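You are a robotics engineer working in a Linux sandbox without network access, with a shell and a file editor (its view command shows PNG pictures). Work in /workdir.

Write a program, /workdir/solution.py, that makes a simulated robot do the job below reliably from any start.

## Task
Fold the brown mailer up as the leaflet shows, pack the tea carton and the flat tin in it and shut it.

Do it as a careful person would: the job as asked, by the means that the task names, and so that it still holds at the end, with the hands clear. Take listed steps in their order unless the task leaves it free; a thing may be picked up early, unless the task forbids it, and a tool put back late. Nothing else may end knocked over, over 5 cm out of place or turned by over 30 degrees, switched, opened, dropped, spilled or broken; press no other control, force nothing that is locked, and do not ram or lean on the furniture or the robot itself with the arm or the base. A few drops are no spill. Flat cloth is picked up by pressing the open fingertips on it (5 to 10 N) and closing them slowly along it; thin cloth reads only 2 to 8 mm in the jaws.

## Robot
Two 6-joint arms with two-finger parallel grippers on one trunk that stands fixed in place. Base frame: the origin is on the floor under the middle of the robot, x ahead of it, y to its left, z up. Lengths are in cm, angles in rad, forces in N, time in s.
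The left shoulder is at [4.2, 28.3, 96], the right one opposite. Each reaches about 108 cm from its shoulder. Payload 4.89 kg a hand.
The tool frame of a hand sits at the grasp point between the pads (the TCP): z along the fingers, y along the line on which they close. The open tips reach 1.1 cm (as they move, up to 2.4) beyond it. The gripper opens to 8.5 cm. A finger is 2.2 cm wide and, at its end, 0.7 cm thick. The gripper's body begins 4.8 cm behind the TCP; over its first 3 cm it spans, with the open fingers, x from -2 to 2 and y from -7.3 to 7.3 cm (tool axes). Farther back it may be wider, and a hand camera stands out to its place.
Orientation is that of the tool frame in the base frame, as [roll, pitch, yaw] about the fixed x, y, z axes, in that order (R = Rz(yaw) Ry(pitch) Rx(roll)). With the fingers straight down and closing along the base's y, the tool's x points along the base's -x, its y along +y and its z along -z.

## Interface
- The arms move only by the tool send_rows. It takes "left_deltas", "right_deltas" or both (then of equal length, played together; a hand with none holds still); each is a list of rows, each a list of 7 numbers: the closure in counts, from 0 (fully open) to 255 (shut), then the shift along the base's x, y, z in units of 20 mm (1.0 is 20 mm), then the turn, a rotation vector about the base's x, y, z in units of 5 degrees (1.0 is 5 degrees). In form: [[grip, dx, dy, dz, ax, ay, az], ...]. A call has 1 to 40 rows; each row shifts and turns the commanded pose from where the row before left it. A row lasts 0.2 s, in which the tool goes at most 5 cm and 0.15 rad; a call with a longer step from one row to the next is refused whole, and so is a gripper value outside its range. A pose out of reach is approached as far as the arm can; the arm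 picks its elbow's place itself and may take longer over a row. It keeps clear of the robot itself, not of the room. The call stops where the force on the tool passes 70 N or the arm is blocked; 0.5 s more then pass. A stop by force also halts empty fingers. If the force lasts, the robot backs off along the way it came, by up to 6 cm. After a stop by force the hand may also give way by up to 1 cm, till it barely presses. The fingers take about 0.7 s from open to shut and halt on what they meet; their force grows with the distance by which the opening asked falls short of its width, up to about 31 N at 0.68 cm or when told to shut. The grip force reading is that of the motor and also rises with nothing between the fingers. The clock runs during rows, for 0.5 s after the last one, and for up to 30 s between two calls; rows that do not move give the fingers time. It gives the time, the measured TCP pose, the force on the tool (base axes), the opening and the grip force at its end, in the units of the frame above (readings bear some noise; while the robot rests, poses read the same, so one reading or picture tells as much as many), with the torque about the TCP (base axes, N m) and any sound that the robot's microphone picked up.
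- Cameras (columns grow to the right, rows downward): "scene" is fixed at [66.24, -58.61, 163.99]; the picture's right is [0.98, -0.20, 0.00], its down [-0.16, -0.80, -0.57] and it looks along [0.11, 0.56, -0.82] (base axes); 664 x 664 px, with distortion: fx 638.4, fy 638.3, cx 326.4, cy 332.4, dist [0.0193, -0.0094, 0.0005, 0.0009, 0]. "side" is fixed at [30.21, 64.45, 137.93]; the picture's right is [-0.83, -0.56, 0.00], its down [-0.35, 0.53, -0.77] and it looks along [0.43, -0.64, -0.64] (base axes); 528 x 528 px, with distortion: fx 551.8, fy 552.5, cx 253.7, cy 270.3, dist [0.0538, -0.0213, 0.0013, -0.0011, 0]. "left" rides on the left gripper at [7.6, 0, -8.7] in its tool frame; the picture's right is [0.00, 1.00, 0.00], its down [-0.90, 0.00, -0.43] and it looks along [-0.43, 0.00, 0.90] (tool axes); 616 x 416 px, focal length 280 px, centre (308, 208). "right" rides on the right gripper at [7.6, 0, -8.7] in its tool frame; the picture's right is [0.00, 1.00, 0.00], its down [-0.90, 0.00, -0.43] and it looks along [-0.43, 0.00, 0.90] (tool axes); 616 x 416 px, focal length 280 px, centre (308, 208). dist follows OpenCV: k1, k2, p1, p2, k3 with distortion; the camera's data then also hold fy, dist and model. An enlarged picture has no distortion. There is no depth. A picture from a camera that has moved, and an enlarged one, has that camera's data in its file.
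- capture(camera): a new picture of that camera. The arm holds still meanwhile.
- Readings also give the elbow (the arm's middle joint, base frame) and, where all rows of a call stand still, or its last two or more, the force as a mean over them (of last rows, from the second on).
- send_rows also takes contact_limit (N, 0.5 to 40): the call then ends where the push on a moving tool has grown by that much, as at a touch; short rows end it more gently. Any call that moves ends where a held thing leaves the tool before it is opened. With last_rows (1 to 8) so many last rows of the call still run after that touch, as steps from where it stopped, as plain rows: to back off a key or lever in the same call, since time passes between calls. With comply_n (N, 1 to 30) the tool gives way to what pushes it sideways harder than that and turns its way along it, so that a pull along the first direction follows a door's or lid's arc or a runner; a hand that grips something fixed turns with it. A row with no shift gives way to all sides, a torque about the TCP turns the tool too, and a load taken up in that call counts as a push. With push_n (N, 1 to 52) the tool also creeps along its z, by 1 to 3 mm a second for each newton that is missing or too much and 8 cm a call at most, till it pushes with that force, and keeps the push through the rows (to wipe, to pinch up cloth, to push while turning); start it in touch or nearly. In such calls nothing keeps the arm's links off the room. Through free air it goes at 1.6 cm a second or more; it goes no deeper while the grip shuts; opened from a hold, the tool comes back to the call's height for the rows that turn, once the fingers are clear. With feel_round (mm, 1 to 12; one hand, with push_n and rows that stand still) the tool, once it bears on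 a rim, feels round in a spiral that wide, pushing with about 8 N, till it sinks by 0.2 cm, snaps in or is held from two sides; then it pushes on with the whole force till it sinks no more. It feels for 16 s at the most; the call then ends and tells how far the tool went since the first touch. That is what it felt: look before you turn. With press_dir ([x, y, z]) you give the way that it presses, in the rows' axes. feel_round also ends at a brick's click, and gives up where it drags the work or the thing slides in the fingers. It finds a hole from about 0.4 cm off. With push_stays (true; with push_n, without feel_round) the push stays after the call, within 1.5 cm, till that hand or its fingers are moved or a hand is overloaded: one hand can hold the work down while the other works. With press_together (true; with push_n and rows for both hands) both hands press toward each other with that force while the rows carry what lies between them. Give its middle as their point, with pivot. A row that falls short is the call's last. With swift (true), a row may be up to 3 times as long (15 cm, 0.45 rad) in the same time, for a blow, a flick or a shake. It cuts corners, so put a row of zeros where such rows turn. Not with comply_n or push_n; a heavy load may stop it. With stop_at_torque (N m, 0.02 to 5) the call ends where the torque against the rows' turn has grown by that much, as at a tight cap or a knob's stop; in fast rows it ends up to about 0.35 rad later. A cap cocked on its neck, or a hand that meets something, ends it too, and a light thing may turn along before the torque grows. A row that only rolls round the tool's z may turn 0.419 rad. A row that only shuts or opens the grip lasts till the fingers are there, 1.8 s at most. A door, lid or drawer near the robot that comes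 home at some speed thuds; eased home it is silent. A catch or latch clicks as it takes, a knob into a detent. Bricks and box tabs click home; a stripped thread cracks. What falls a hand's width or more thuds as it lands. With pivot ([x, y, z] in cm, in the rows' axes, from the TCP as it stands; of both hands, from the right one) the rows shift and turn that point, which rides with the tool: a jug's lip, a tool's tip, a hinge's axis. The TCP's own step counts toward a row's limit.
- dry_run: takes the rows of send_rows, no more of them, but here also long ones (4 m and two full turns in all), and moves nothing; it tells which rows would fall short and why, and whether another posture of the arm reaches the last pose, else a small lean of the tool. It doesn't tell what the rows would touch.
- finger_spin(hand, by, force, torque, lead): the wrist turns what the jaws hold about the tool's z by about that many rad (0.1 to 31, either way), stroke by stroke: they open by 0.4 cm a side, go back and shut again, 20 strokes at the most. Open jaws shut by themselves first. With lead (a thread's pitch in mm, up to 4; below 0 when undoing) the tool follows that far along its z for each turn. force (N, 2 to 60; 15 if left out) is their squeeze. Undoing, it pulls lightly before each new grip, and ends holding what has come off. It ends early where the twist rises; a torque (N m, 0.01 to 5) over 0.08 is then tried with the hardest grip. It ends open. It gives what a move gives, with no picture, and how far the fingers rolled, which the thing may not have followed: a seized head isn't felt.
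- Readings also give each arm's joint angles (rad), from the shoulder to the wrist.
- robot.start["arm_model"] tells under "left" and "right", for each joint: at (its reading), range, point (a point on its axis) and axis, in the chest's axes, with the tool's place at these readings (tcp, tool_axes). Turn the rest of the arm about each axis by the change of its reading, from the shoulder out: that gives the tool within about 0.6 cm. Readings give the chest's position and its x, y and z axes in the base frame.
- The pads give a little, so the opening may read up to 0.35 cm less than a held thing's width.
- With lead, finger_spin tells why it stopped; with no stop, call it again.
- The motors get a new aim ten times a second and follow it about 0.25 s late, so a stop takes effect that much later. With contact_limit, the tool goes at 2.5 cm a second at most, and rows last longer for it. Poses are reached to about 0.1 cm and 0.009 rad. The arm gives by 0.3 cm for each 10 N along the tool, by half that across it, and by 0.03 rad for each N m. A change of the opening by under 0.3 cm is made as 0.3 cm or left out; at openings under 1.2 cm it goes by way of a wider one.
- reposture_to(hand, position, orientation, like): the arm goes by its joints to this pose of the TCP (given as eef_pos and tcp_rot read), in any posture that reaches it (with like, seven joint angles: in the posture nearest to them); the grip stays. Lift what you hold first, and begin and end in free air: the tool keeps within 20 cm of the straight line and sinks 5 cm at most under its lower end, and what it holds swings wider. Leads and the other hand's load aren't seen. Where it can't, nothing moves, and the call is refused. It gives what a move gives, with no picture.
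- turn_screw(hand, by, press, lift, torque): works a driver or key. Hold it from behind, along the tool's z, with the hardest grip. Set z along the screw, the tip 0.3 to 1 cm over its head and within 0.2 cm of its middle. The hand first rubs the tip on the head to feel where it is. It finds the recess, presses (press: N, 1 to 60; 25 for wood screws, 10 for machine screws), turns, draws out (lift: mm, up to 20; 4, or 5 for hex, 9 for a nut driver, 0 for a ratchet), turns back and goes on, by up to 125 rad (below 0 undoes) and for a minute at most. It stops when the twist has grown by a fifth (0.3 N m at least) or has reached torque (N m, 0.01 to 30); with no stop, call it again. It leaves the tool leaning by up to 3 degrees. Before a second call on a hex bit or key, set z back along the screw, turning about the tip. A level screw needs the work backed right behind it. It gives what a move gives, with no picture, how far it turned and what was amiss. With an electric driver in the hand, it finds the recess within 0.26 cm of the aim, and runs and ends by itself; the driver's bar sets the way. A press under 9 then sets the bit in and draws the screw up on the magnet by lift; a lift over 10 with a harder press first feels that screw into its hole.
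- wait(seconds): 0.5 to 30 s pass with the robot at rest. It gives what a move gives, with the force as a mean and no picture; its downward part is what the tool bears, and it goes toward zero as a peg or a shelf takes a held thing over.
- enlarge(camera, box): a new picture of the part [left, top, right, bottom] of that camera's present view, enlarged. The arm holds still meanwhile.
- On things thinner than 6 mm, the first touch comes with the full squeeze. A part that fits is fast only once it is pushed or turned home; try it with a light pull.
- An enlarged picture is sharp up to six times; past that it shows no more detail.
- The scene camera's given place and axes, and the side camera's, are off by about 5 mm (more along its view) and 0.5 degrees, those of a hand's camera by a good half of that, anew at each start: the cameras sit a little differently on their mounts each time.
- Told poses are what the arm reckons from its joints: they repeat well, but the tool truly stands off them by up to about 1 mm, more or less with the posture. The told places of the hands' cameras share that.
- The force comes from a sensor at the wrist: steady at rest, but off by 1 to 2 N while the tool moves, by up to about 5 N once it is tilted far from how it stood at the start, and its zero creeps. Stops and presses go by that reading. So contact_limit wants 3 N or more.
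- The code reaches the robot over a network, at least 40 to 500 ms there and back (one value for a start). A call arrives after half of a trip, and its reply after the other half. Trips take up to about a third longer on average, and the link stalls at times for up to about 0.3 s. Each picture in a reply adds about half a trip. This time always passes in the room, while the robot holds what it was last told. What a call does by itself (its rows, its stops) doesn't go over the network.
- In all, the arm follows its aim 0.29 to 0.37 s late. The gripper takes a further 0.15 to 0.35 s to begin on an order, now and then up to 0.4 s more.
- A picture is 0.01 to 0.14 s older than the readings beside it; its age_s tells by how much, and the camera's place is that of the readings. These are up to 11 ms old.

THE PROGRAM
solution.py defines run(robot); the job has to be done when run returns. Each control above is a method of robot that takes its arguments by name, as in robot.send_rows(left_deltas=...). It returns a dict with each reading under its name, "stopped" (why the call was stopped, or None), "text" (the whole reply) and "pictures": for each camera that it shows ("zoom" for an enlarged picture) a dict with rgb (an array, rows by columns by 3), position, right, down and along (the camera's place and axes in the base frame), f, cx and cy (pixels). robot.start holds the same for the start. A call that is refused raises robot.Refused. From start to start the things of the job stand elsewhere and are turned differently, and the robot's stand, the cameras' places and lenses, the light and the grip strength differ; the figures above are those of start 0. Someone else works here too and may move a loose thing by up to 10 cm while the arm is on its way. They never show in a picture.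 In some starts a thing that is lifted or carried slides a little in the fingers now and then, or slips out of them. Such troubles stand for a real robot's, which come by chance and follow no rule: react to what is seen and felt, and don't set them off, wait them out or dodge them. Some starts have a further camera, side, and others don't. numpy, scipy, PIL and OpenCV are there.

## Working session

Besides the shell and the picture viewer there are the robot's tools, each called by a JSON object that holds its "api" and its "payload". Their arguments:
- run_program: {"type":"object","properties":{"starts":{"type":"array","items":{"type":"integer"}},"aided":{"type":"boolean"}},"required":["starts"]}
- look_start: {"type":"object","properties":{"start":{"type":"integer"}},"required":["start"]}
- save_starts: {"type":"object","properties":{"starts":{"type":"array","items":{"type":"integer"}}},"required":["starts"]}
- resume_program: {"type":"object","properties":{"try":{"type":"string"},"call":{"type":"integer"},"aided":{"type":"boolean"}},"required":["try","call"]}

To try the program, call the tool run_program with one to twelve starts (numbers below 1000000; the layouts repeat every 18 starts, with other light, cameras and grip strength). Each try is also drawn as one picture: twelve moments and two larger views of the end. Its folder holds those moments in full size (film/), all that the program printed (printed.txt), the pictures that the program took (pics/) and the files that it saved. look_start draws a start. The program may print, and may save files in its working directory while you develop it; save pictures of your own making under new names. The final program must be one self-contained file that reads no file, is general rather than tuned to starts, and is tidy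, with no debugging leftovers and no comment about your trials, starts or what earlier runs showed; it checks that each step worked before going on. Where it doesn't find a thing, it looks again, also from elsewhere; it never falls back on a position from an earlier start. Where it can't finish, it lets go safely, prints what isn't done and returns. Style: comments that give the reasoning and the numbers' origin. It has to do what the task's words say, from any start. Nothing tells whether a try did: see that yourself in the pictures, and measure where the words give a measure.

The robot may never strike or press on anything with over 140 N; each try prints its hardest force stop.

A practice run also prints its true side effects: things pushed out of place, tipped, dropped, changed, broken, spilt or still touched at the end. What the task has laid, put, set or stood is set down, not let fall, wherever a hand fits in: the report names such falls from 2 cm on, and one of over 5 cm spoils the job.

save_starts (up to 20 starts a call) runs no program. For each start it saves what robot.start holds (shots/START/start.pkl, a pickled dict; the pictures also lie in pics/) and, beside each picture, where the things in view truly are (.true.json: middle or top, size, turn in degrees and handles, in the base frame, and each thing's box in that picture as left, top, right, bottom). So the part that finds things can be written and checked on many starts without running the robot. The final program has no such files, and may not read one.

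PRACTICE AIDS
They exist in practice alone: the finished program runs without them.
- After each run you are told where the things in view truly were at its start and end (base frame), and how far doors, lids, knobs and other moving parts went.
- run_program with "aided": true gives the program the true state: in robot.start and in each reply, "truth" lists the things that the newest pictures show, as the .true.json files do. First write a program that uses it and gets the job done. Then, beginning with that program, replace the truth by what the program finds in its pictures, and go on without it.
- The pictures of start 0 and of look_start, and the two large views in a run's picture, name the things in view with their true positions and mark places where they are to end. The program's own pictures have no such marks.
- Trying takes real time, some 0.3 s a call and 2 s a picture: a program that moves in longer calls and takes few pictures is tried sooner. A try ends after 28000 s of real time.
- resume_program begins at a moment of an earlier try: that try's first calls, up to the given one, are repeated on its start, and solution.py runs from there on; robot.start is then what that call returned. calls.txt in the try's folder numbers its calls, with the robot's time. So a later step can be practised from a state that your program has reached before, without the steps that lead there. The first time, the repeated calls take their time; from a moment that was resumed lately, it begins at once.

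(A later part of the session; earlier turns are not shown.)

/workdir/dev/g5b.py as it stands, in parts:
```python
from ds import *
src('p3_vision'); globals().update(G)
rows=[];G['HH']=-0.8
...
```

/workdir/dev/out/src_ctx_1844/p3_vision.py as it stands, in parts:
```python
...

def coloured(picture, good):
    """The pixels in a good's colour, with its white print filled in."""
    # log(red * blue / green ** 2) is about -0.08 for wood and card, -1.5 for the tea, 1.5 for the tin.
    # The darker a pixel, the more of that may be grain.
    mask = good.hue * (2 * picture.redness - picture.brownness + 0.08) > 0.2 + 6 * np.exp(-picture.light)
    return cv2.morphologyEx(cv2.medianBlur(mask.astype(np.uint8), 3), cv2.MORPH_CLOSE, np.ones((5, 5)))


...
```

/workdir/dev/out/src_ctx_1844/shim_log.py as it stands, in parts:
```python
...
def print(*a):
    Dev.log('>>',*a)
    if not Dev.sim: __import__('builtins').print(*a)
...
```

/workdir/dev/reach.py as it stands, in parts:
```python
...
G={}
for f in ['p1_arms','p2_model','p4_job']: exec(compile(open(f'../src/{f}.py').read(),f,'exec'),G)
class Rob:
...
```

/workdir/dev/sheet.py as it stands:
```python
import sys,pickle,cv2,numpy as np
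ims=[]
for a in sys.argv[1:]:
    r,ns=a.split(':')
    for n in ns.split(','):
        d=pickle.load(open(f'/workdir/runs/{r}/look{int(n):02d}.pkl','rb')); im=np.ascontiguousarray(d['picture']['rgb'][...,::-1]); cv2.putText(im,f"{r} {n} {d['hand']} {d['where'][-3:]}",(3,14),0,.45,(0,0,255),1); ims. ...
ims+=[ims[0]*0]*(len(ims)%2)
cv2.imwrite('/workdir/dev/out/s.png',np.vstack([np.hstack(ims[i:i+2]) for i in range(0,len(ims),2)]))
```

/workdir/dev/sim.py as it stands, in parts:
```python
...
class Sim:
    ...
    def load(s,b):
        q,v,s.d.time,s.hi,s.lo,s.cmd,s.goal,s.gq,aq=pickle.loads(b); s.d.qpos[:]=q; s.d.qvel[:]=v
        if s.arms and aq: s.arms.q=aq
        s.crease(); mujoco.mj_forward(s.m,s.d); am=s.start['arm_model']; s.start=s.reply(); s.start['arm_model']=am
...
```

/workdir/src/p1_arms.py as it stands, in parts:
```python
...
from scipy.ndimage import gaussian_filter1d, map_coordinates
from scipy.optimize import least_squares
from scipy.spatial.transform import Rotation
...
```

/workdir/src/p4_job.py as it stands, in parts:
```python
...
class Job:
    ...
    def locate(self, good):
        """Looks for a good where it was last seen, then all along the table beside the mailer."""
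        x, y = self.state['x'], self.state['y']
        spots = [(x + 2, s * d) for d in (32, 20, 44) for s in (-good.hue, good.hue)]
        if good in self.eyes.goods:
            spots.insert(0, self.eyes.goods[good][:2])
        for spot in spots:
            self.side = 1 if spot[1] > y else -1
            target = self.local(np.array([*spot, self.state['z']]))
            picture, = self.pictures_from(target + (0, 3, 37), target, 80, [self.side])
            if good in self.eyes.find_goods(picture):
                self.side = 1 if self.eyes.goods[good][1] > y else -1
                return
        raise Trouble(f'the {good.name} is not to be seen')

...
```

```bash
cd /workdir; sed -n 32,52p runs/028_start78/log.txt | cut -c1-220; echo;  sed -n 32,62p runs/028_start82/log.txt | cut -c1-220
```

```text
295 r LOOK n2 0.86 2s: at(52.2 -0.8 74.1 0.4) bw=88 fw=89 lfe=84 lbe=89 rfe=82 rbe=87 box(-0.1 -0.0 0.6 0.0) BW=88 LFE=82 LBE=88 RBE=87
319 r pry z=-0.20 k=0.36: tip(0.1 23.2 -0.1) w0.00 F(0.0 12.4 -0.3) H24 box(-0.2 -0.1 0.6 0.0) BW=88 LFE=82 LBE=88 RFE=81 RBE=87
327 r top: tip(0.1 18.6 5.0) w0.00 F(0.7 0.5 1.1) H24 box(-0.2 -0.1 0.6 0.0) BW=88 LFE=82 LBE=88 RFE=81 RBE=87 RWT=57 RIW=13
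329 r set: tip(0.1 23.4 3.3) w0.00 F(0.3 -1.3 0.9) H23 box(-0.2 -0.1 0.6 0.0) BW=88 LFE=82 LBE=88 RFE=81 RBE=87 RWT=29
345 r LOOK n2 0.93 1s: at(52.2 -0.7 74.1 1.0) bw=88 fw=89 lfe=84 lbe=89 rfe=82 rbe=87 rwt=27 box(-0.2 -0.0 0.1 0.0) BW=88 LFE=82 LBE=88 RFE=81 RBE=87
350 r under: tip(-0.4 21.7 1.1) w0.00 F(-0.1 -1.3 1.3) H25 box(-0.2 -0.0 0.1 0.0) BW=88 LFE=82 LBE=88 RFE=81 RBE=87 RWT=29
365 r 160: tip(-0.2 7.7 2.6) w3.53 F(-1.1 -3.2 17.7) H23 box(-0.1 -0.1 0.1 0.0) BW=86 FW=85 LFE=82 LBE=88 RWT=93 RIW=70
372 r shut: tip(-0.3 8.5 2.6) w3.53 F(-0.4 -4.4 9.1) H2 box(-0.1 1.0 0.3 0.0) BW=86 FW=85 LFE=82 LBE=87 RWT=93 RIW=69
   STOP stopped in row 3 (right hand): the held thing left the tool; the commanded pose is now the
386 r free: tip(-0.0 8.6 9.5) w0.00 F(-0.2 -0.8 0.0) H2 box(-0.3 2.4 -0.0 0.0) BW=86 FW=86 LFE=82 LBE=79 RFE=82 RBE=88 RWT=57 RIW=39
390 r seat: tip(-0.0 8.6 5.6) w0.00 F(0.3 -0.6 0.2) H3 box(-0.3 2.4 -0.3 0.0) BW=86 FW=86 LFE=82 LBE=79 RFE=82 RBE=88 ROW=44 RWT=57 RIW=39
399 r LOOK n2 0.92 4s: at(52.1 -3.1 74.1 0.5) bw=87 fw=87 lfe=84 lbe=89 rfe=82 rbe=87 row=44 rwt=46 riw=53 box(-0.2 0.1 0.5 0.0) FW=86 LFE=82 LBE=79 RFE=82 RIW=39
>> roll_side: the right outer wall is at 44 degrees
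428 r 160: tip(-0.5 7.9 1.8) w2.77 F(2.2 -0.2 1.8) H27 box(-0.1 0.1 0.3 0.0) BW=86 FW=84 LFE=82 LBE=79 RIW=67
436 r shut: tip(-0.5 8.7 2.0) w0.92 F(0.0 -0.9 -0.2) H3 box(-0.1 -0.0 -0.3 0.0) BW=86 FW=84 LFE=82 LBE=79 RWT=70 RIW=110
443 r free: tip(0.0 8.7 9.6) w0.00 F(-0.1 -0.9 0.2) H3 box(-0.1 -0.0 -0.3 0.0) BW=86 FW=84 LFE=82 LBE=79 RWT=77 RIW=103
   HEARD click, click
447 r seat: tip(0.1 8.6 6.4) w0.00 F(-3.4 -0.9 16.9) H2 box(-0.1 -0.0 -0.3 0.0) BW=88 FW=88 LFE=82 LBE=79 RWT=85 RIW=95
456 r LOOK n2 0.89 1s: at(52.2 -3.0 74.1 0.4) bw=88 fw=87 lfe=84 lbe=89 rfe=82 rbe=87 box(-0.2 0.1 -0.4 0.0) BW=88 FW=88 LFE=82 LBE=79 RWT=85
479 l pry z=-0.13 k=0.36: tip(0.1 23.1 -0.0) w0.00 F(-0.9 10.6 4.4) H15 box(-0.2 -0.1 -0.4 0.0) BW=88 FW=88 LFE=82 LBE=79 RWT=85 RIW=95
487 l top: tip(-0.0 18.5 5.1) w0.00 F(-0.9 2.0 -0.2) H16 box(-0.1 -0.2 -0.4 0.0) BW=88 FW=88 LFE=82 LBE=79 LWT=52 LIW=18 RWT=85 RIW=95

331 r LOOK n2 0.80 2s: at(53.7 -2.1 73.9 0.2) bw=91 fw=87 lfe=86 lbe=87 rfe=86 rbe=87 box(-0.0 0.1 -0.2 0.0) LFE=85 LBE=85 RBE=86
359 r pry z=-0.06 k=0.36: tip(-0.1 23.2 0.0) w0.00 F(0.3 16.5 1.4) H21 box(-0.0 0.0 -0.2 0.0) LFE=85 LBE=85 RFE=86 RBE=86
368 r top: tip(-0.1 18.5 5.2) w0.00 F(1.9 0.6 1.7) H22 box(-0.0 -0.1 -0.2 0.0) LFE=85 LBE=85 RFE=86 RBE=86 RWT=58 RIW=13
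371 r set: tip(-0.1 23.3 3.5) w0.00 F(0.8 -0.8 0.7) H21 box(-0.0 -0.1 -0.2 0.0) LFE=85 LBE=85 RFE=86 RBE=86 RWT=30
388 r LOOK n2 0.86 1s: at(53.7 -1.9 73.9 0.6) bw=91 fw=87 lfe=86 lbe=87 rfe=86 rbe=87 rwt=28 box(-0.0 0.1 -0.4 0.0) LFE=85 LBE=85 RFE=86 RBE=86
394 r under: tip(-0.7 21.7 1.2) w0.00 F(0.8 0.0 0.9) H23 box(-0.0 0.1 -0.4 0.0) LFE=85 LBE=85 RFE=86 RBE=86 RWT=30
409 r 160: tip(-0.6 8.0 1.9) w2.80 F(0.2 1.6 3.6) H22 box(-0.0 0.1 -0.6 0.0) BW=88 LFE=85 LBE=85 RWT=100 RIW=58
420 r shut: tip(-0.7 8.7 2.0) w1.80 F(-1.0 -1.4 -0.2) H3 box(-0.0 0.4 -0.6 0.0) BW=88 LFE=85 LBE=85 RWT=78
   HEARD click, click
427 r free: tip(-0.2 8.7 9.6) w0.00 F(-0.5 1.1 -0.1) H1 box(-0.0 0.2 -0.6 0.0) BW=88 LFE=85 LBE=85 RWT=80 RIW=99
432 r seat: tip(-0.2 8.6 6.6) w0.00 F(-3.4 0.5 20.2) H1 box(-0.0 0.2 -0.6 0.0) BW=88 LFE=85 LBE=85 RWT=92 RIW=88
442 r LOOK n2 0.79 2s: at(53.8 -1.8 73.9 0.8) bw=90 fw=88 lfe=86 lbe=87 rfe=86 rbe=87 box(-0.1 0.3 -0.8 0.0) BW=88 LFE=85 LBE=85 RWT=92
468 l pry z=-0.08 k=0.36: tip(-0.2 23.0 -0.0) w0.00 F(-1.0 10.1 3.1) H21 box(-0.1 -0.2 -0.8 0.0) BW=88 LFE=85 LBE=85 RWT=92 RIW=88
476 l top: tip(-0.1 18.5 5.1) w0.00 F(1.0 1.3 -0.7) H21 box(-0.1 -0.3 -0.8 0.0) BW=88 LFE=85 LBE=85 LWT=56 LIW=13 RWT=92 RIW=88
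479 l set: tip(-0.2 23.2 3.4) w0.00 F(0.3 -0.3 -0.8) H21 box(-0.1 -0.3 -0.8 0.0) BW=88 LFE=85 LBE=85 LWT=28 RWT=92 RIW=88
497 l LOOK n2 0.83 1s: at(53.8 -2.0 73.9 0.4) bw=90 fw=88 lfe=86 lbe=87 lwt=28 rfe=86 rbe=87 box(-0.1 -0.1 -0.4 0.0) BW=88 LFE=85 LBE=85 RWT=92 RIW=88
502 l under: tip(-0.7 21.6 1.2) w0.00 F(-0.1 0.1 -0.5) H24 box(-0.1 -0.1 -0.4 0.0) BW=88 LFE=85 LWT=28 RWT=92 RIW=88
517 l 160: tip(-0.7 7.9 1.8) w2.72 F(0.1 -0.8 1.3) H23 box(-0.1 -0.1 -0.4 0.0) BW=88 LWT=99 LIW=59 RWT=92 RIW=88
528 l shut: tip(-0.7 8.7 1.9) w1.96 F(-0.1 0.1 0.9) H2 box(-0.0 0.4 0.3 1.0) LWT=82 LIW=86 RWT=92 RIW=88
535 l free: tip(-0.2 8.6 9.5) w0.00 F(-0.1 0.7 -0.5) H2 box(0.1 0.5 -0.4 0.0) LFE=86 LBE=85 LWT=57 LIW=51 RWT=92 RIW=88
540 l seat: tip(-0.2 8.6 6.6) w0.00 F(-5.1 2.8 23.8) H2 box(0.1 0.5 -0.6 0.0) LFE=88 LBE=88 LOW=51 LWT=54 LIW=66 RWT=92 RIW=88
550 l LOOK n2 0.78 2s: at(54.0 -1.4 73.9 -0.3) bw=89 fw=88 lfe=86 lbe=87 low=52 lwt=29 rfe=86 rbe=87 box(-0.1 -0.1 0.3 0.0) LIW=51 RWT=92 RIW=88
>> roll_side: the left outer wall is at 52 degrees
578 l 160: tip(-0.7 8.0 1.8) w2.80 F(-0.3 0.3 0.9) H23 box(-0.1 -0.1 0.3 0.0) LWT=84 LIW=76 RWT=92 RIW=88
590 l shut: tip(-0.7 8.8 2.0) w0.92 F(-0.0 0.1 -1.7) H2 box(-0.1 0.0 0.5 0.0) LWT=71 LIW=109 RWT=92 RIW=88
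597 l free: tip(-0.2 8.7 9.7) w0.00 F(-0.3 0.2 0.1) H1 box(-0.1 0.1 0.5 0.0) LWT=76 LIW=103 RWT=92 RIW=88
   HEARD click, click
602 l seat: tip(-0.2 8.7 6.6) w0.00 F(-4.7 -0.3 17.8) H1 box(-0.1 0.1 0.5 0.0) LWT=88 LIW=92 RWT=92 RIW=88
613 l LOOK n2 0.81 1s: at(54.0 -1.4 73.9 0.3) bw=90 fw=89 lfe=86 lbe=87 rfe=86 rbe=87 box(-0.1 0.1 -0.3 0.0) LWT=88 RWT=92 RIW=88
   good tea carton [ 42.7  29.5  73.9 133.2] err [ 0.1 -0.   1.2]
   good tea carton [ 42.8  29.3  73.9 132.5] err [ 0.2 -0.2  0.5]
```

```bash
cd /workdir; python dev/sheet.py 028_start73:28,29; cd dev; cat > g7.py <<'E'
import pickle,sys,cv2,numpy as np
G={}
for f in ['p1_arms','p2_model','p3_vision']: exec(open(f'../src/{f}.py').read(),G)
d=pickle.load(open('../runs/028_start73/look29.pkl','rb')); p=G['Picture'](d['picture'],d['mounts'][d['hand']])
m=G['coloured'](p,G['TEA']); im=cv2.imread('out/s.png'); cv2.imwrite('out/s.png',np.hstack([im,np.repeat(m[...,None]*255,3,2)]))
ls=G['least_squares']
def L(*a,**k): r=ls(*a,**k); print(r.x.round(2),np.abs(r.fun).mean().round(2),r.fun.round(1)); return r
G['least_squares']=L; print(G['find_good'](p,G['TEA'],d['state']['z']))
E
python g7.py; grep -h " 160: \| shut: " ../runs/025*/log.txt ../runs/028*/log.txt | sed -E 's/ (BW|FW|LFE|LBE|RFE|RBE)=[0-9]+//g; s/ H[0-9]+//' | cut -c4-130
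```

```text
[57.31 32.44 73.95 41.62] 0.89 [-0.1  0.   0.6  1.1  1.4  1.7  1.9  1.8  1.7  1.4  1.   0.5  0.4  0.1
  0.1  0.1  0.  -0.1 -0.1  1.2  2.3  2.3  1.5  0.7 -0.1]
None
 l 160: tip(-0.4 7.9 1.8) w2.64 F(-0.0 0.9 3.4) box(-0.0 -0.0 -0.3 0.0) LWT=99 LIW=60
 l shut: tip(-0.4 8.8 2.0) w0.97 F(-0.1 2.6 2.8) box(-0.0 0.1 -0.1 0.0) LWT=71 LIW=109
 r 160: tip(-0.7 8.0 1.6) w2.75 F(0.3 -3.4 2.8) box(-0.1 0.1 0.3 0.0) RWT=99 RIW=60
 r shut: tip(-0.7 8.8 1.8) w0.92 F(0.4 -0.2 0.2) box(-0.1 0.1 0.1 0.0) RWT=71 RIW=109
 r 160: tip(-0.6 7.9 1.8) w2.79 F(-1.1 1.9 4.3) box(0.0 -0.1 0.4 0.0) RWT=98 RIW=60
 r shut: tip(-0.6 8.6 1.9) w0.93 F(0.2 0.4 -1.6) box(0.0 -0.2 0.2 0.0) RWT=70 RIW=110
 l 160: tip(-0.6 8.0 1.7) w2.67 F(0.6 0.4 2.8) box(-0.0 0.1 -0.2 0.0) LWT=99 LIW=59
 l shut: tip(-0.5 8.7 1.9) w0.93 F(-0.3 -0.6 0.0) box(-0.0 -0.1 -0.2 0.0) LWT=81 LIW=99
 l 160: tip(-0.4 8.0 2.0) w2.65 F(-0.2 2.4 4.7) box(-0.1 0.0 0.2 0.0) LWT=100 LIW=59
 l shut: tip(-0.4 8.7 2.1) w0.91 F(-0.1 0.5 0.9) box(-0.2 -0.1 -0.3 0.0) LWT=70 LIW=110
 r 160: tip(-0.4 7.9 1.7) w2.65 F(0.6 -0.7 4.6) box(-0.1 -0.1 0.0 0.0) RWT=99 RIW=60
 r shut: tip(-0.4 8.7 1.8) w0.91 F(0.4 -0.5 0.1) box(-0.0 -0.1 0.2 0.0) RWT=75 RIW=105
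 r 160: tip(-0.5 7.9 1.8) w2.64 F(-1.6 -1.5 5.3) box(-0.0 -0.0 0.0 0.0) RWT=99 RIW=60
 r shut: tip(-0.5 8.8 1.9) w0.92 F(-0.4 0.9 2.9) box(-0.0 0.1 0.0 0.0) RWT=72 RIW=108
 l 160: tip(-0.6 8.1 1.8) w2.80 F(0.5 -3.2 2.9) box(-0.1 -0.0 0.2 0.0) LWT=99 LIW=60 RWT=93 RIW=86
 l shut: tip(-0.6 9.0 1.9) w0.92 F(0.0 2.6 0.0) box(-0.1 0.2 0.3 0.0) LWT=70 LIW=110 RWT=93 RIW=86
 l 160: tip(-0.4 7.9 1.8) w2.74 F(1.1 3.7 3.8) box(-0.1 0.2 -0.3 0.0) LWT=98 LIW=60
 l shut: tip(-0.5 8.7 1.8) w0.94 F(-0.1 -0.6 -0.6) box(0.0 -0.0 0.1 0.0) LWT=73 LIW=107
 r 160: tip(-0.5 7.9 1.6) w2.74 F(-1.2 -1.2 2.8) box(-0.1 -0.0 0.6 0.0) RWT=99 RIW=60
 r shut: tip(-0.6 8.7 1.8) w0.94 F(-0.3 0.1 0.4) box(-0.2 -0.0 0.0 0.0) RWT=71 RIW=109
 l 160: tip(-0.4 7.8 1.9) w2.64 F(0.6 0.4 3.2) box(-0.1 -0.0 -0.1 0.0) LWT=99 LIW=60
 l shut: tip(-0.5 8.6 2.0) w0.91 F(0.6 0.0 0.1) box(-0.2 -0.1 0.4 0.0) LWT=72 LIW=108
 r 160: tip(-0.5 7.9 1.6) w2.69 F(-1.0 -1.1 1.3) box(-0.1 0.0 0.5 0.0) RWT=99 RIW=60
 r shut: tip(-0.5 8.8 1.9) w0.91 F(0.0 0.6 -0.7) box(-0.1 0.0 -0.1 0.0) RWT=71 RIW=109
 l 160: tip(-0.3 7.9 1.9) w2.72 F(0.3 8.6 5.2) box(-0.0 0.1 -0.5 0.0) LWT=99 LIW=59
 l shut: tip(-0.4 8.5 1.9) w0.92 F(0.3 -0.4 -0.4) box(-0.1 -0.2 0.1 0.0) LWT=71 LIW=109
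 r 160: tip(-0.6 7.9 1.6) w2.72 F(0.6 1.6 -0.4) box(-0.0 0.1 0.5 0.0) RWT=99 RIW=60
 r shut: tip(-0.6 8.7 1.8) w0.92 F(0.3 -1.0 -0.9) box(-0.0 -0.0 0.3 0.0) RWT=73 RIW=107
 l 160: tip(-0.4 8.0 1.8) w2.81 F(1.6 2.8 3.8) box(-0.0 0.2 -0.3 0.0) LWT=99 LIW=58
 l shut: tip(-0.5 8.7 1.8) w0.91 F(-0.1 3.5 0.4) box(-0.0 -0.1 0.4 0.0) LWT=71 LIW=109
 r 160: tip(-0.4 7.8 1.6) w2.76 F(0.9 -0.1 3.6) box(-0.1 -0.0 0.3 0.0) LWT=92 LIW=87 RWT=99 RIW=59
 r shut: tip(-0.5 8.7 1.8) w1.40 F(0.6 2.3 0.3) box(-0.1 0.2 -0.3 0.0) LWT=92 LIW=87 RWT=71 RIW=104
 r 160: tip(-0.2 7.7 2.6) w3.53 F(-1.1 -3.2 17.7) box(-0.1 -0.1 0.1 0.0) RWT=93 RIW=70
 r shut: tip(-0.3 8.5 2.6) w3.53 F(-0.4 -4.4 9.1) box(-0.1 1.0 0.3 0.0) RWT=93 RIW=69
 r 160: tip(-0.5 7.9 1.8) w2.77 F(2.2 -0.2 1.8) box(-0.1 0.1 0.3 0.0) RIW=67
 r shut: tip(-0.5 8.7 2.0) w0.92 F(0.0 -0.9 -0.2) box(-0.1 -0.0 -0.3 0.0) RWT=70 RIW=110
 l 160: tip(-0.6 8.0 1.8) w2.80 F(0.6 -1.3 0.8) box(-0.2 0.1 -0.2 0.0) LWT=99 LIW=60 RWT=85 RIW=95
 l shut: tip(-0.5 8.7 1.9) w0.92 F(-1.0 0.1 0.0) box(-0.1 -0.0 -0.0 0.0) LWT=72 LIW=108 RWT=85 RIW=95
 r 160: tip(-0.5 8.0 1.7) w2.76 F(1.0 -1.4 1.4) box(-0.0 0.1 0.1 0.0) RWT=99 RIW=60
 r shut: tip(-0.4 8.8 1.9) w0.92 F(0.1 1.6 -1.6) box(0.1 0.1 0.3 0.0) RWT=72 RIW=108
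 l 160: tip(-0.5 8.0 1.7) w2.64 F(1.3 -1.5 3.7) box(-0.1 0.1 0.0 0.0) LWT=99 LIW=60
 l shut: tip(-0.4 8.8 1.8) w0.92 F(0.3 -0.0 0.2) box(-0.1 0.0 0.0 0.0) LWT=71 LIW=109
 r 160: tip(-0.5 7.9 1.7) w2.67 F(0.3 0.5 3.2) box(-0.0 0.1 -0.0 0.0) RWT=99 RIW=60
 r shut: tip(-0.5 8.7 1.9) w0.92 F(-1.2 0.9 -0.3) box(-0.0 -0.0 -0.0 0.0) RWT=70 RIW=110
 l 160: tip(-0.4 7.9 1.8) w2.65 F(-2.6 -1.1 5.3) box(-0.1 0.1 -0.2 0.0) LWT=99 LIW=60
 l shut: tip(-0.4 8.8 1.9) w0.92 F(-1.2 0.5 1.9) box(-0.1 0.1 -0.2 0.0) LWT=74 LIW=106
 r 160: tip(-0.6 8.0 1.9) w2.80 F(0.2 1.6 3.6) box(-0.0 0.1 -0.6 0.0) RWT=100 RIW=58
 r shut: tip(-0.7 8.7 2.0) w1.80 F(-1.0 -1.4 -0.2) box(-0.0 0.4 -0.6 0.0) RWT=78
 l 160: tip(-0.7 7.9 1.8) w2.72 F(0.1 -0.8 1.3) box(-0.1 -0.1 -0.4 0.0) LWT=99 LIW=59 RWT=92 RIW=88
 l shut: tip(-0.7 8.7 1.9) w1.96 F(-0.1 0.1 0.9) box(-0.0 0.4 0.3 1.0) LWT=82 LIW=86 RWT=92 RIW=88
 l 160: tip(-0.7 8.0 1.8) w2.80 F(-0.3 0.3 0.9) box(-0.1 -0.1 0.3 0.0) LWT=84 LIW=76 RWT=92 RIW=88
 l shut: tip(-0.7 8.8 2.0) w0.92 F(-0.0 0.1 -1.7) box(-0.1 0.0 0.5 0.0) LWT=71 LIW=109 RWT=92 RIW=88
 l 160: tip(-0.6 8.0 1.7) w2.72 F(-0.2 -0.9 0.7) box(0.0 0.1 -0.1 0.0) LWT=99 LIW=60
 l shut: tip(-0.6 8.8 1.9) w0.92 F(-0.4 1.5 -0.7) box(0.0 0.1 0.2 0.0) LWT=72 LIW=108
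 r 160: tip(0.0 7.9 2.0) w2.81 F(-0.1 1.9 3.2) box(0.0 0.0 0.3 0.0) RWT=99 RIW=57
 r shut: tip(-0.0 8.6 2.1) w0.92 F(-1.4 0.3 2.6) box(0.0 -0.1 0.1 0.0) RWT=71 RIW=109
```

View /workdir/dev/out/s.png

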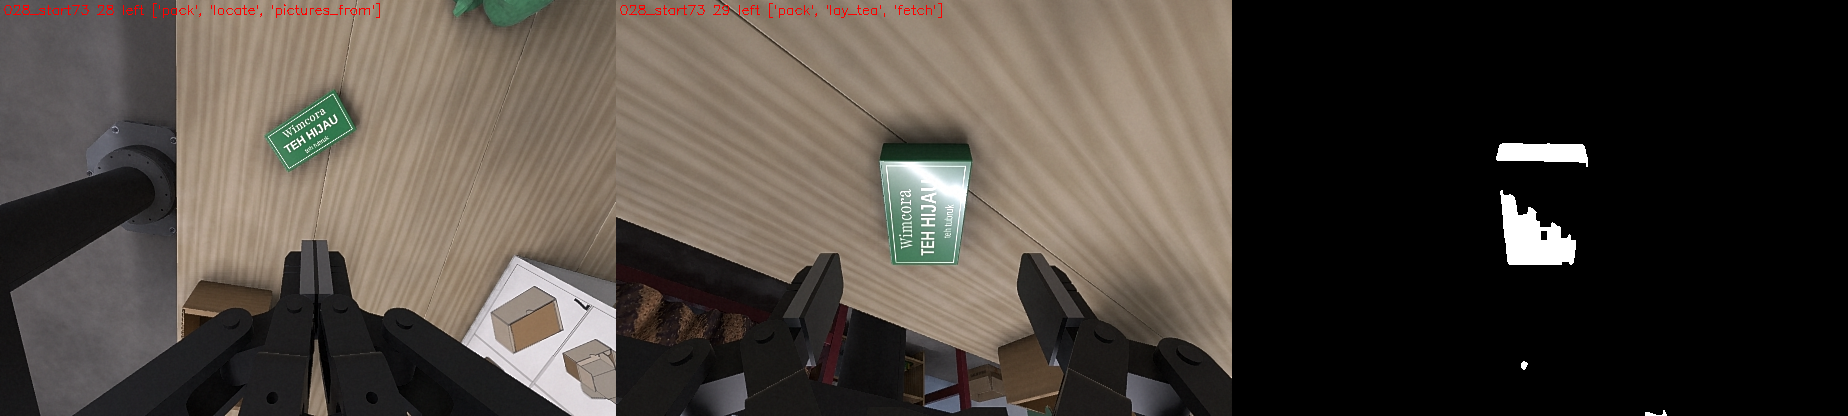

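```bash
cd /workdir; cat > dev/moved.py <<'E'
import pickle,glob,sys,numpy as np
for r in sorted(sum((glob.glob(f'/workdir/runs/{a}*') for a in sys.argv[1:]),[])):
    last={}
    for f in sorted(glob.glob(r+'/look*.pkl')):
        d=pickle.load(open(f,'rb'))
        for n in d['now']:
            if n in('tea carton','flat tin','mailer leaflet','green t-shirt','brown mailer'):
                c=np.array(d['truth'][n]['centre'])
                if n in last and np.linalg.norm(c-last[n][0])>1.5 and abs(c[2]-last[n][0][2])<.2 and np.linalg.norm(c-last[n][0])<15 and not(n=='brown mailer' and 'raise_walls' in d['where']):
                    print(r[-12:],n,last[n][0],'->',c,'between',round(last[n][1]),last[n][2][:3],'and',round(d['clock']),d['where'][:3])
                last[n]=c,d['clock'],d['where']
E
python dev/moved.py 020 021 022 023 024 025 028; grep -n "" runs/028_start88/log.txt | sed -n 8,56p | cut -c1-40 | paste - - -; sed -n 1,75p dev/sim.py
```

```text
8:50 l LOOK n2 0.96 0s: at(35.0 -14.7 73	9:58 l pry z=-0.05 k=0.36: tip(-9.2 3.1 	10:67 l top: tip(-4.8 3.1 11.8) w5.17 F(
11:69 l set: tip(-10.2 3.1 5.4) w5.03 F(	12:79 l pinch: tip(5.1 3.0 15.1) w0.27 F	13:95 l down: tip(-5.5 3.1 4.1) w0.32 F(
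14:113 l free: tip(-8.1 3.1 9.7) w2.99 F	15:117 l LOOK n2 0.86 2s: at(43.6 -9.0 7	16:130 l top 155 146.5: tip(-2.0 2.8 3.3
17:144 l set: tip(-8.8 2.8 14.4) w0.00 F	18:148 l LOOK n2 0.90 1s: at(43.7 -9.0 7	19:164 r hook: tip(25.2 3.7 13.7) w0.00 
20:177 r top 157 146.0: tip(2.6 -0.1 2.7	21:191 r set: tip(13.3 20.0 19.1) w0.00 	22:196 r LOOK n2 0.91 2s: at(43.8 -9.0 7
23:207 r ear: tip(3.2 6.0 1.2) w0.00 F(-	24:215 r set: tip(4.0 20.7 11.6) w0.00 F	25:224 r ear: tip(-2.2 6.1 1.5) w0.00 F(
26:231 r set: tip(-3.1 21.0 11.7) w0.00 	27:236 r LOOK n2 0.86 2s: at(43.8 -9.0 7	28:260 l ear: tip(2.9 6.3 1.2) w0.00 F(-
29:268 l set: tip(3.5 21.0 11.5) w0.00 F	30:275 l right: tip(8.6 17.8 13.4) w0.00	31:284 l ear: tip(-2.6 6.3 1.6) w0.00 F(
32:292 l set: tip(-3.5 21.1 11.6) w0.00 	33:299 l right: tip(-8.6 17.9 13.0) w0.0	34:304 l LOOK n2 0.93 2s: at(43.7 -9.1 7
35:328 l pry z=-0.12 k=0.36: tip(0.0 23.	36:336 l top: tip(0.0 18.6 5.1) w0.00 F(	37:339 l set: tip(-0.0 23.4 3.4) w0.00 F
38:355 l LOOK n2 0.97 1s: at(43.8 -9.2 7	39:360 l under: tip(-0.5 21.7 1.3) w0.00	40:376 l 160: tip(-0.6 8.0 1.7) w2.72 F(
41:387 l shut: tip(-0.6 8.8 1.9) w0.92 F	42:394 l free: tip(-0.2 8.8 9.5) w0.00 F	43:   HEARD click, click
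44:398 l seat: tip(-0.2 8.6 6.5) w0.00 F	45:408 l LOOK n2 0.93 2s: at(43.8 -9.2 7	46:430 r pry z=-0.13 k=0.36: tip(0.4 23.
47:439 r top: tip(0.3 18.4 5.2) w0.00 F(	48:442 r set: tip(0.3 23.2 3.5) w0.00 F(	49:459 r LOOK n2 0.92 1s: at(43.8 -9.0 7
50:464 r under: tip(-0.0 21.5 1.4) w0.00	51:479 r 160: tip(0.0 7.9 2.0) w2.81 F(-	52:489 r shut: tip(-0.0 8.6 2.1) w0.92 F
53:496 r free: tip(0.4 8.6 9.7) w0.00 F(	54:   HEARD click, click	55:501 r seat: tip(0.4 8.5 6.6) w0.00 F(
56:510 r LOOK n2 0.89 2s: at(43.9 -8.7 7		
"""Local replica: blank, items, two compliant grippers; same send_rows interface."""
import numpy as np, mujoco, pickle, json, cv2, time
from scipy.spatial.transform import Rotation as Rot
from scipy.spatial import ConvexHull
H=('left','right'); TZ=74.0
def mir(p): return [(u,-v) for u,v in p]
def box(u0,u1,v0,v1): return [(u0,v0),(u1,v0),(u1,v1),(u0,v1)]
def panels():
    P={}
    base=[box(-5.55,5.53,-8.15,8.15)]
    for s in(1,-1):
        base+=[box(-5.55,5.53,s*8.6,s*9.09)]+[box(a,b,s*8.15,s*8.6) for a,b in((-5.55,-4.05),(-1.75,1.75),(4.05,5.53))]
    P['base']=(None,None,None,base,0)
    P['front wall']=('base',(-5.55,0),(0,1),[box(-11.8,-5.55,1,8.75),box(-11.8,-5.55,-8.75,-1),box(-10.8,-5.55,-1,1)],17.5)
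    P['back wall']=('base',(5.53,0),(0,-1),[box(5.53,11.84,-8.75,8.75)],17.5)
    P['lid']=('back wall',(11.84,0),(0,-1),[box(11.84,22.6,-7.95,7.95)],15.9)
    P['tuck flap']=('lid',(22.6,0),(0,-1),[[(22.6,-7.45),(26.2,-7.45),(27.2,-7.15),(27.9,-6.45),(28.2,-5.4),(28.2,5.4),(27.9,6.45),(27.2,7.15),(26.2,7.45),(22.6,7.45)]],14.9)
    ear=[(0,.43),(0,6.05),(2.6,5.85),(5.05,4.5),(5.05,.65),(4.7,.33)]
    for n,s in(('left',1),('right',-1)):
        f=(lambda p:p) if s>0 else mir
        P[n+' front ear']=('front wall',(0,s*8.74),(s,0),[f([(-5.55-h,8.74+l) for l,h in ear])],5.75)
        P[n+' back ear']=('back wall',(0,s*8.74),(s,0),[f([(5.53+h,8.74+l) for l,h in ear])],5.75)
        P[n+' outer wall']=('base',(0,s*9.09),(s,0),[f([(-5.55,9.09),(5.53,9.09),(5.65,9.5),(5.65,15.37),(-5.65,15.37),(-5.65,9.5)])],11.1)
        P[n+' wall top']=(n+' outer wall',(0,s*15.37),(s,0),[f(box(-5.2,5.2,15.37,16.06))],10.4)
        tabs=[f([(k*1.85,22),(k*3.95,22),(k*3.75,22.3),(k*2.05,22.3)]) for k in(1,-1)]
        P[n+' inner wall']=(n+' wall top',(0,s*16.06),(s,0),[f([(-5.2,16.06),(5.2,16.06),(5,22),(-5,22)])]+tabs,10.4)
        P[n+' lid wing']=('lid',(0,s*7.95),(s,0),[f([(12.1,7.95),(12.6,9.6),(14,11.2),(16.5,13.2),(20.1,13.2),(21.9,7.95)])],9.8)
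    return P
PAN=panels()
S=lambda a,k=0.01:' '.join('%.6g'%(x*k) for x in np.ravel(a))
def circ(y,z,r,n=8): return [(y+r*np.cos(a),z+r*np.sin(a)) for a in np.arange(n)*2*np.pi/n]
def prism(yz,x): return [(s*x,y,z) for y,z in yz for s in(1,-1)]
def cyl(r,z0,z1,n=14): return [(r*np.cos(a),r*np.sin(a),z) for a in np.arange(n)*2*np.pi/n for z in(z0,z1)]
def cube(c,h,R=np.eye(3)): return [tuple(np.array(c)+R@(np.array([i,j,k])*h)) for i in(1,-1) for j in(1,-1) for k in(1,-1)]
CR=np.array([[0.9,0,0.43],[0,1,0],[-0.43,0,0.9]]).T
GM=dict(base=cyl(3.75,-1,3.8)+prism([(4.2,5.5),(-4.2,5.5),(1.8,9.0),(-1.8,9.0),(3.6,7),(-3.6,7)],1.5),
  wrist=cyl(3.9,-14,-1), driver=prism(circ(0,0,.7)+circ(3.15,-.37,.6),.5), coupler=prism(circ(0,0,.6)+circ(.61,4.72,.6),1.35),
  spring=prism(circ(0,0,.6)+circ(3.7,4.4,.6),1.9),
  follower=prism(circ(0,0,.6)+circ(-1.8,.65,.6),1.3)+prism([(-1.25,3.7),(-1.42,4.45),(-1.8,4.45)],.75),
  small=cube((-4.2,0,3.64),np.array([1.1,1.35,2.0])), cam=cube((7.6+.43*1.6,0,5.14-.9*1.6),np.array([1.4,2.1,1.4]),Rot.from_euler('y',-25.5,degrees=True).as_matrix()),
  brk=[(x,y,z+d) for x,z in((3.5,1.3),(7.3,3.1)) for y in(1,-1) for d in(.4,-.4)])
def xml(lay,mu):
    A=[];mesh=lambda n,v:A.append(f'<mesh name="{n}" vertex="{S(v)}"/>')
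    for n,v in GM.items(): mesh('g'+n,v)
    def panel(n,org):
        par,pt,ax,polys,L=PAN[n]; k=n.replace(' ','_')
        o=np.array(pt if pt else (0,0),float)
        if par is None:
            q=Rot.from_euler('z',lay['yaw'],degrees=True).as_quat()[[3,0,1,2]]
            s=f'<body name="{k}" pos="{S([*lay["xy"],TZ+.15])}" quat="{S(q,1)}"><joint type="free" armature="0.00002"/>'
        else:
            s=f'<body name="{k}" pos="{S([*(o-org),0])}"><joint name="{k}" axis="{ax[0]} {ax[1]} 0" armature="0.00004" damping="0.003" frictionloss="{0.00075*L}" stiffness="1"/>'
        for i,p in enumerate(polys):
            p=np.array(p)-o
            if len(p)==4 and len(set(p[:,0].round(3)))==2 and len(set(p[:,1].round(3)))==2:
                s+=f'<geom class="card" type="box" pos="{S([*p.mean(0),0])}" size="{S([*np.ptp(p,axis=0)/2,.15])}"/>'
            else:
                mesh(f'{k}{i}',[(a,b,z) for a,b in p for z in(-.15,.15)]); s+=f'<geom class="card" type="mesh" mesh="{k}{i}"/>'
        for c in PAN:
            if PAN[c][0]==n: s+=panel(c,o)
        return s+'</body>'
    B=panel('base',None); EQ='';EX='';AC='';TE=''
    for n,(xy,yaw,size,m) in lay['items'].items():
        q=Rot.from_euler('z',yaw,degrees=True).as_quat()[[3,0,1,2]]
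        B+=f'<body name="{n}" pos="{S([*xy,TZ+size[2]/2])}" quat="{S(q,1)}"><joint type="free"/><geom type="box" size="{S(np.array(size)/2)}" mass="{m}" rgba="{"0.1 0.6 0.2 1" if n[0]=="t" else "0.8 0.1 0.1 1"}" contype="1" conaffinity="7"/></body>'
    for h,ct,ca,col in(('left',2,5,'.3 .35 .6 1'),('right',4,3,'.55 .3 .3 1')):
        g=lambda m:f'<geom type="mesh" mesh="g{m}" mass="0" contype="{ct}" conaffinity="{ca}" rgba="{col}" friction="0.5" priority="1"/>'
        I=lambda m,p,d:f'<inertial mass="{m}" pos="{p}" diaginertia="{d} {d} {d}"/>'
        F=''
        for f,q in(('a','1 0 0 0'),('b','0 0 0 1')):
            k=h+f; s=1 if f=='a' else -1
            pad=''.join(f'<geom type="box" pos="0 -0.0026 {z}" size="0.011 0.004 0.009375" mass="0" friction="{fr}" priority="1" contype="{ct}" conaffinity="{ca}" rgba=".8 .8 .8 1"/>' for z,fr in((0.028125,mu['pad']),(0.009375,mu['pad']-.1)))
            F+=f'''<body name="{k}d" pos="0 {s*0.0306011} 0.054904" quat="{q}" gravcomp="1">{I(.009,'0 .0177 .001',2e-6)}<joint name="{k}d" axis="1 0 0" range="0 0.8" armature="0.005" damping="0.1" solimplimit="0.95 0.99 0.001" solreflimit="0.005 1"/>{g('driver')}
            <body name="{k}c" pos="0 0.0315 -0.0037" gravcomp="1">{I(.014,'0 .003 .023',4e-6)}<joint axis="1 0 0" range="-0.02 0" armature="0.001" solimplimit="0.95 0.99 0.001" solreflimit="0.005 1"/>{g('coupler')}</body></body>
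            <body name="{k}s" pos="0 {s*0.0132} 0.0609" quat="{q}" gravcomp="1">{I(.022,'0 .018 .021',8e-6)}<joint axis="1 0 0" range="-0.2967 0.8" armature="0.001" stiffness="0.05" springref="2.62" damping="0.00125"/>{g('spring')}Traceback (most recent call last):
  File "/workdir/dev/moved.py", line 11, in <module>
    last[n]=c,d['clock'],d['where']
              ~^^^^^^^^^
KeyError: 'clock'
```

```bash
cd /workdir; python dev/moved.py 023 024 025 028; sed -n 76,211p dev/sim.py | cut -c1-330
```

```text
/028_start76 flat tin [ 56.4 -32.9  74.9] -> [ 48.2 -34.9  74.9] between 391 ['lock_sides', 'achieve', 'look'] and 438 ['lock_sides', 'achieve', 'look']
/028_start78 brown mailer [52.  -0.7 74.1] -> [51.9 -3.2 74.1] between 345 ['lock_sides', 'achieve', 'look'] and 397 ['lock_sides', 'achieve', 'look']
/028_start88 flat tin [ 36.7 -38.4  74.9] -> [ 27.2 -37.2  74.9] between 408 ['lock_sides', 'achieve', 'look'] and 457 ['lock_sides', 'achieve', 'look']
            <body name="{k}f" pos="0 0.055 0.0375" gravcomp="1">{I(.0125,'0 -.011 .0125',2.5e-6)}<joint axis="1 0 0" range="-0.872664 0.872664" armature="0.001" pos="0 -0.018 0.0065" solimplimit="0.95 0.99 0.001" solreflimit="0.005 1"/>{g('follower')}
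            <body name="{k}p" pos="0 -0.0189 0.01352" gravcomp="1">{I(.0035,'0 -.0025 .0185',4e-7)}{pad}</body></body></body>'''
            EQ+=f'<connect anchor="0 0 0" body1="{k}f" body2="{k}c" solimp="0.95 0.99 0.001" solref="0.005 1"/>'
        EQ+=f'<joint joint1="{h}ad" joint2="{h}bd" solimp="0.95 0.99 0.001" solref="0.005 1"/>'
        TE+=f'<fixed name="{h}"><joint joint="{h}ad" coef="0.5"/><joint joint="{h}bd" coef="0.5"/></fixed>'
        AC+=f'<general name="{h}" tendon="{h}" biastype="affine" forcerange="-3.6 3.6" gainprm="60 0 0" biasprm="0 -60 -3"/>'
        J=''.join(f'<joint name="{h}t{i}" type="slide" axis="{a}" stiffness="{k}" damping="250"/>' for i,(a,k) in enumerate((('1 0 0',4000),('0 1 0',4000),('0 0 1',3333))))
        J+=''.join(f'<joint axis="{a}" stiffness="33" damping="1.5" armature="0.01"/>' for a in('1 0 0','0 1 0','0 0 1'))
        B+=f'''<body name="{h}car" pos="0 0 2" gravcomp="1"><joint name="{h}car" type="free"/>{I(1e5,'0 0 0',1e4)}
        <body name="{h}" gravcomp="1">{J}{I(1,'0 0 0',.002)}<body name="{h}base" pos="0 0 -0.1384">{I(.001,'0 0 0',1e-6)}{''.join(g(m) for m in('base','wrist','small','cam','brk'))}{F}</body></body></body>'''
    e=lay['edge']
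    c,y=lay['leaflet']; Q=Rot.from_euler('z',y+90,degrees=True); mesh('leaf',[Q.apply([a,b,z])+[c[0],c[1],TZ] for b in(-21,21) for a,z in((-9.65,0),(9.65,26.5),(9.65,0))])
    B+='<body name="leaflet"><geom type="mesh" mesh="leaf" contype="1" conaffinity="7" rgba=".9 .9 .9 1" group="3"/></body>'
    B+=f'<geom name="table" type="box" pos="{S([e+40,0,TZ-2])}" size="{S([40,75,2])}" friction="{mu["table"]}" priority="2" contype="1" conaffinity="7" rgba=".75 .7 .6 1"/>'
    return f'''<mujoco><compiler angle="radian"/><option timestep="0.001" integrator="implicitfast" cone="elliptic" impratio="10" iterations="60" noslip_iterations="2" tolerance="1e-12"><flag multiccd="enable"/></option>
    <default><geom solref="0.003 1" solimp="0.97 0.998 0.0003" friction="0.3"/><default class="card"><geom density="200" contype="1" conaffinity="7" friction="{mu['card']}" rgba=".7 .5 .3 1"/></default></default>
    <asset>{''.join(A)}</asset><worldbody>{B}</worldbody><tendon>{TE}</tendon><equality>{EQ}</equality><actuator>{AC}</actuator></mujoco>'''
def EDGE(m):
    a=np.radians(m['yaw']+90); P=np.vstack([p for v in PAN.values() for p in v[3]]); return m['centre'][0]+max((P@[np.cos(a),-np.sin(a)]).min()-.5,-17)
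def layout(n):
    s=pickle.load(open(f'/workdir/shots/{n%18}/start.pkl','rb')); T={}
    import glob
    for f in glob.glob(f'/workdir/shots/{n%18}/pics/*.true.json'):
        for t in json.load(open(f))['things']: T[t['name']]=t
    m=T['brown mailer']
    it={}
    for k,nm,size,ms,side in(('tea','tea carton',(10,5.4,2),.04,1),('flat','flat tin',(8,5,1.9),.06,-1)):
        t=T.get(nm); it[k]=(t['centre'][:2],t['yaw'],t['size'],ms) if t else ([m['centre'][0],m['centre'][1]+side*32],0,size,ms)
    lf=T.get('mailer leaflet'); lf=(lf['centre'],lf['yaw']) if lf else ([m['centre'][0]+42,m['centre'][1]+4],-86)
    return dict(leaflet=lf,xy=m['centre'][:2],yaw=m['yaw']+90,edge=EDGE(m),items=it,start=s)
class Refused(Exception): pass
class Sim:
    Refused=Refused; quiet=0
    def __init__(s,n=11,keep=.69,stiff=1.0,card=.45,table=.3,pad=.8,lay=None,arms=True):
        s.lay=layout(n); s.lay.update(lay or {})
        s.m=m=mujoco.MjModel.from_xml_string(xml(s.lay,dict(card=card,table=table,pad=pad))); s.d=d=mujoco.MjData(m)
        s.names=[n for n in PAN if PAN[n][0]]; s.jid=np.array([m.joint(n.replace(' ','_')).id for n in s.names]); s.qa=m.jnt_qposadr[s.jid]
        s.My=np.array([PAN[n][4] for n in s.names])*0.01*stiff*.92; s.keep=keep; s.hi=np.full(len(s.names),14.5); s.lo=0*s.hi
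        s.cmd={};s.car={};s.goal={};s.gq={h:0.0 for h in H}; s.log=[]; s.maxf=0; s.film=[]; s.watch=None; s.warn=set(); s.gnext={h:[] for h in H}
        for h in H:
            st=s.lay['start']; p=np.array(st[h+'_eef_pos']); R=Rot.from_euler('xyz',st[h+'_tcp_rot'])
            j=m.joint(h+'car'); s.car[h]=(j.qposadr[0],j.dofadr[0]); a=s.car[h][0]
            d.qpos[a:a+3]=p/100; d.qpos[a+3:a+7]=R.as_quat()[[3,0,1,2]]; s.cmd[h]=(p,R); s.goal[h]=0.0
        s.arms=None
        if arms:
            from arms import Arms
            s.arms=Arms(s.lay['start'])
        s.crease(); s.run(20); s.start=s.reply(); s.start['arm_model']=s.lay['start']['arm_model']
    def save(s): return pickle.dumps((s.d.qpos.copy(),s.d.qvel.copy(),s.d.time,s.hi,s.lo,s.cmd,s.goal,s.gq,s.arms and s.arms.q))
    def load(s,b):
        q,v,s.d.time,s.hi,s.lo,s.cmd,s.goal,s.gq,aq=pickle.loads(b); s.d.qpos[:]=q; s.d.qvel[:]=v
        if s.arms and aq: s.arms.q=aq
        s.crease(); mujoco.mj_forward(s.m,s.d); am=s.start['arm_model']; s.start=s.reply(); s.start['arm_model']=am
    def crease(s,dt=0):
        th=np.degrees(s.d.qpos[s.qa]); y=14.5; im=s.keep-.085
        s.hi=np.maximum(s.hi,th); s.lo=np.where(th>=s.hi-1e-9,np.maximum(s.lo,im*(th-y)),s.lo)
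        t=s.keep*(th-y); s.lo=np.where(t>s.lo,s.lo+(t-s.lo)*min(1,dt/3),s.lo)
        back=th<s.lo-y; s.lo=np.where(back,th+y,s.lo); s.hi=np.where(back,np.maximum(y,np.minimum(s.hi,s.lo/im+y)),s.hi)
        M=s.My*np.interp(s.hi,[14.5,20,45],[1.3,1.38,1.1]); span=s.hi-im*(s.hi-y)
        s.m.qpos_spring[s.qa]=np.radians(s.lo); s.m.jnt_stiffness[s.jid]=M/np.radians(span)
        for h in H:
            k=[s.names.index(f'{h} {p}') for p in('outer wall','wall top','inner wall')]
            if th[k[0]]>86 and th[k[1]]+th[k[2]]>174 and th[k[2]]<97: s.m.qpos_spring[s.qa[k]]=np.pi/2; s.m.jnt_stiffness[s.jid[k]]=1.5
    def carpose(s,h):
        a=s.car[h][0]; q=s.d.qpos; return q[a:a+3]*100,Rot.from_quat(q[a+3:a+7][[1,2,3,0]])
    def aim(s,h,p,R,T):
        c,Rc=s.carpose(h); b=s.car[h][1]; s.d.qvel[b:b+3]=(p-c)/100/T; s.d.qvel[b+3:b+6]=(Rc.inv()*R).as_rotvec()/T
    def run(s,n,chk=None):
        for i in range(n):
            for k,h in enumerate(H):
                while s.gnext[h] and s.gnext[h][0][0]<=s.d.time: s.goal[h]=s.gnext[h].pop(0)[1]
                s.gq[h]+=np.clip(s.goal[h]-s.gq[h],-.0115,.0115); s.d.ctrl[k]=s.gq[h]
            mujoco.mj_step(s.m,s.d,10); s.crease(.01)
            if chk and i%2 and chk(): return True
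        if s.watch: s.watch(s)
    def force(s,h):
        a=s.car[h][0]+7; return s.d.body(h+'car').xmat.reshape(3,3)@(s.d.qpos[a:a+3]*[4000,4000,3333])
    def torque(s,h):
        a=s.car[h][0]+10; return s.d.body(h+'car').xmat.reshape(3,3)@(s.d.qpos[a:a+3]*33)
    def width(s,h):
        R=s.d.body(h).xmat.reshape(3,3); f=lambda k:s.d.body(h+k+'p').xpos+s.d.body(h+k+'p').xmat.reshape(3,3)@[0,-.0066,.028]
        return max(0,100*(f('a')-f('b'))@R[:,1])
    def angles(s): return dict(zip(s.names,np.degrees(s.d.qpos[s.qa])))
    def reply(s,stopped=None,text=''):
        r=dict(stopped=stopped,text=text,clock=s.d.time,pictures={})
        for k,h in enumerate(H):
            b=s.d.body(h); r[h+'_eef_pos']=list((b.xpos*100).round(2)); r[h+'_tcp_rot']=list(Rot.from_matrix(b.xmat.reshape(3,3)).as_euler('xyz').round(3))
            r[h+'_force']=list(s.force(h).round(2)); r[h+'_ft_torque']=list(s.torque(h).round(2)); r[h+'_width']=round(s.width(h),2); r[h+'_finger_force']=abs(s.d.actuator_force[k])/3.6*31
            r[h+'_joint angles']=list(s.arms.q7(h)) if s.arms else [0]*7
        T=[]
        for n,b in(('brown mailer','base'),('tea carton','tea'),('flat tin','flat')):
            b=s.d.body(b); R=b.xmat.reshape(3,3); y=np.degrees(np.arctan2(R[1,0],R[0,0]))
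            T.append(dict(name=n,size=(10,5.4,2) if n[0]=='t' else (8,5,1.9),centre=(b.xpos*100).round(2).tolist(),yaw=round(y-90*(n[0]=='b'),2),tilt=round(np.degrees(np.arccos(min(1,R[2,2]))),1)))
        for n,a in s.angles().items():
            j=s.d.joint(n.replace(' ','_')); T.append(dict(name='brown mailer '+n,now=a,pivot=list(j.xanchor*100),axis=list(j.xaxis)))
        A=s.angles(); L={h for h in H if A[h+' outer wall']>86 and A[h+' wall top']+A[h+' inner wall']>174 and A[h+' inner wall']<97}
        if L-getattr(s,'locked',L): r['heard']='click, click'
        s.locked=L
        r['truth']=T; return r
    def q_of(s,g):
        if g>=255: return 0.87
        w=8.5*(1-g/255); return np.radians(40.06)-np.arcsin((w/2-.55)/5.75)
    def send_rows(s,left_deltas=None,right_deltas=None,contact_limit=None,**kw):
        assert not kw,kw
        rows={h:np.array(r,float) for h,r in zip(H,(left_deltas,right_deltas)) if r is not None}; N=len(next(iter(rows.values())))
        for r in rows.values():
            if not 1<=N<=40 or len(r)!=N or np.linalg.norm(r[:,1:4],axis=1).max()>2.5001 or np.linalg.norm(r[:,4:],axis=1).max()>1.72: raise Refused('row too long')
        f0={h:s.force(h) for h in H}; stop=None; text=''
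        for i in range(N):
            T=.2; new=dict(s.cmd); mov={}
            for h,r in rows.items():
                p,R=s.cmd[h]; new[h]=(p+r[i,1:4]*2,Rot.from_rotvec(np.radians(r[i,4:]*5))*R); L=np.linalg.norm(r[i,1:4])*2
                q=s.q_of(r[i,0]); last=s.gnext[h][-1][1] if s.gnext[h] else s.goal[h]
                if q!=last:
                    s.gnext[h].append((s.d.time,q))
                    if not r[i,1:].any(): T=max(T,abs(q-last)/1.15+.1)
                if L>1e-6: mov[h]=r[i,1:4]*2/L
                if contact_limit: T=max(T,L/2.5)
            if s.arms:
                for w in s.arms.step({h:(p,R.as_matrix()) for h,(p,R) in new.items()},{h:s.width(h) for h in H}):
                    if w[0] not in s.warn: s.warn.add(w[0]); print('  !! ARMS t=%.1f'%s.d.time,w)
            n=int(round(T/.01))
            for h in H: s.aim(h,*new[h],n*.01)
            def chk():
                for h in H:
                    f=s.force(h); a=np.linalg.norm(f); s.maxf=max(s.maxf,a)
                    if a>70 or contact_limit and h in mov and -(f-f0[h])@mov[h]>contact_limit: return True
            if s.run(n,chk):
                stop=f'stopped in row {i+1}: '+('the force passed its limit' if max(np.linalg.norm(s.force(h)) for h in H)>70 else 'contact as was asked'); s.cmd={h:s.carpose(h) for h in H}
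                for h in mov: s.cmd[h]=(s.cmd[h][0]+(s.force(h)-f0[h])/50*.7,s.cmd[h][1])
                break
            s.cmd=new
        for h in H: s.aim(h,*s.cmd[h],.1)
        s.run(10)
        for h in H: s.aim(h,*s.cmd[h],.4)
        s.run(40); return s.reply(stop,text)
```

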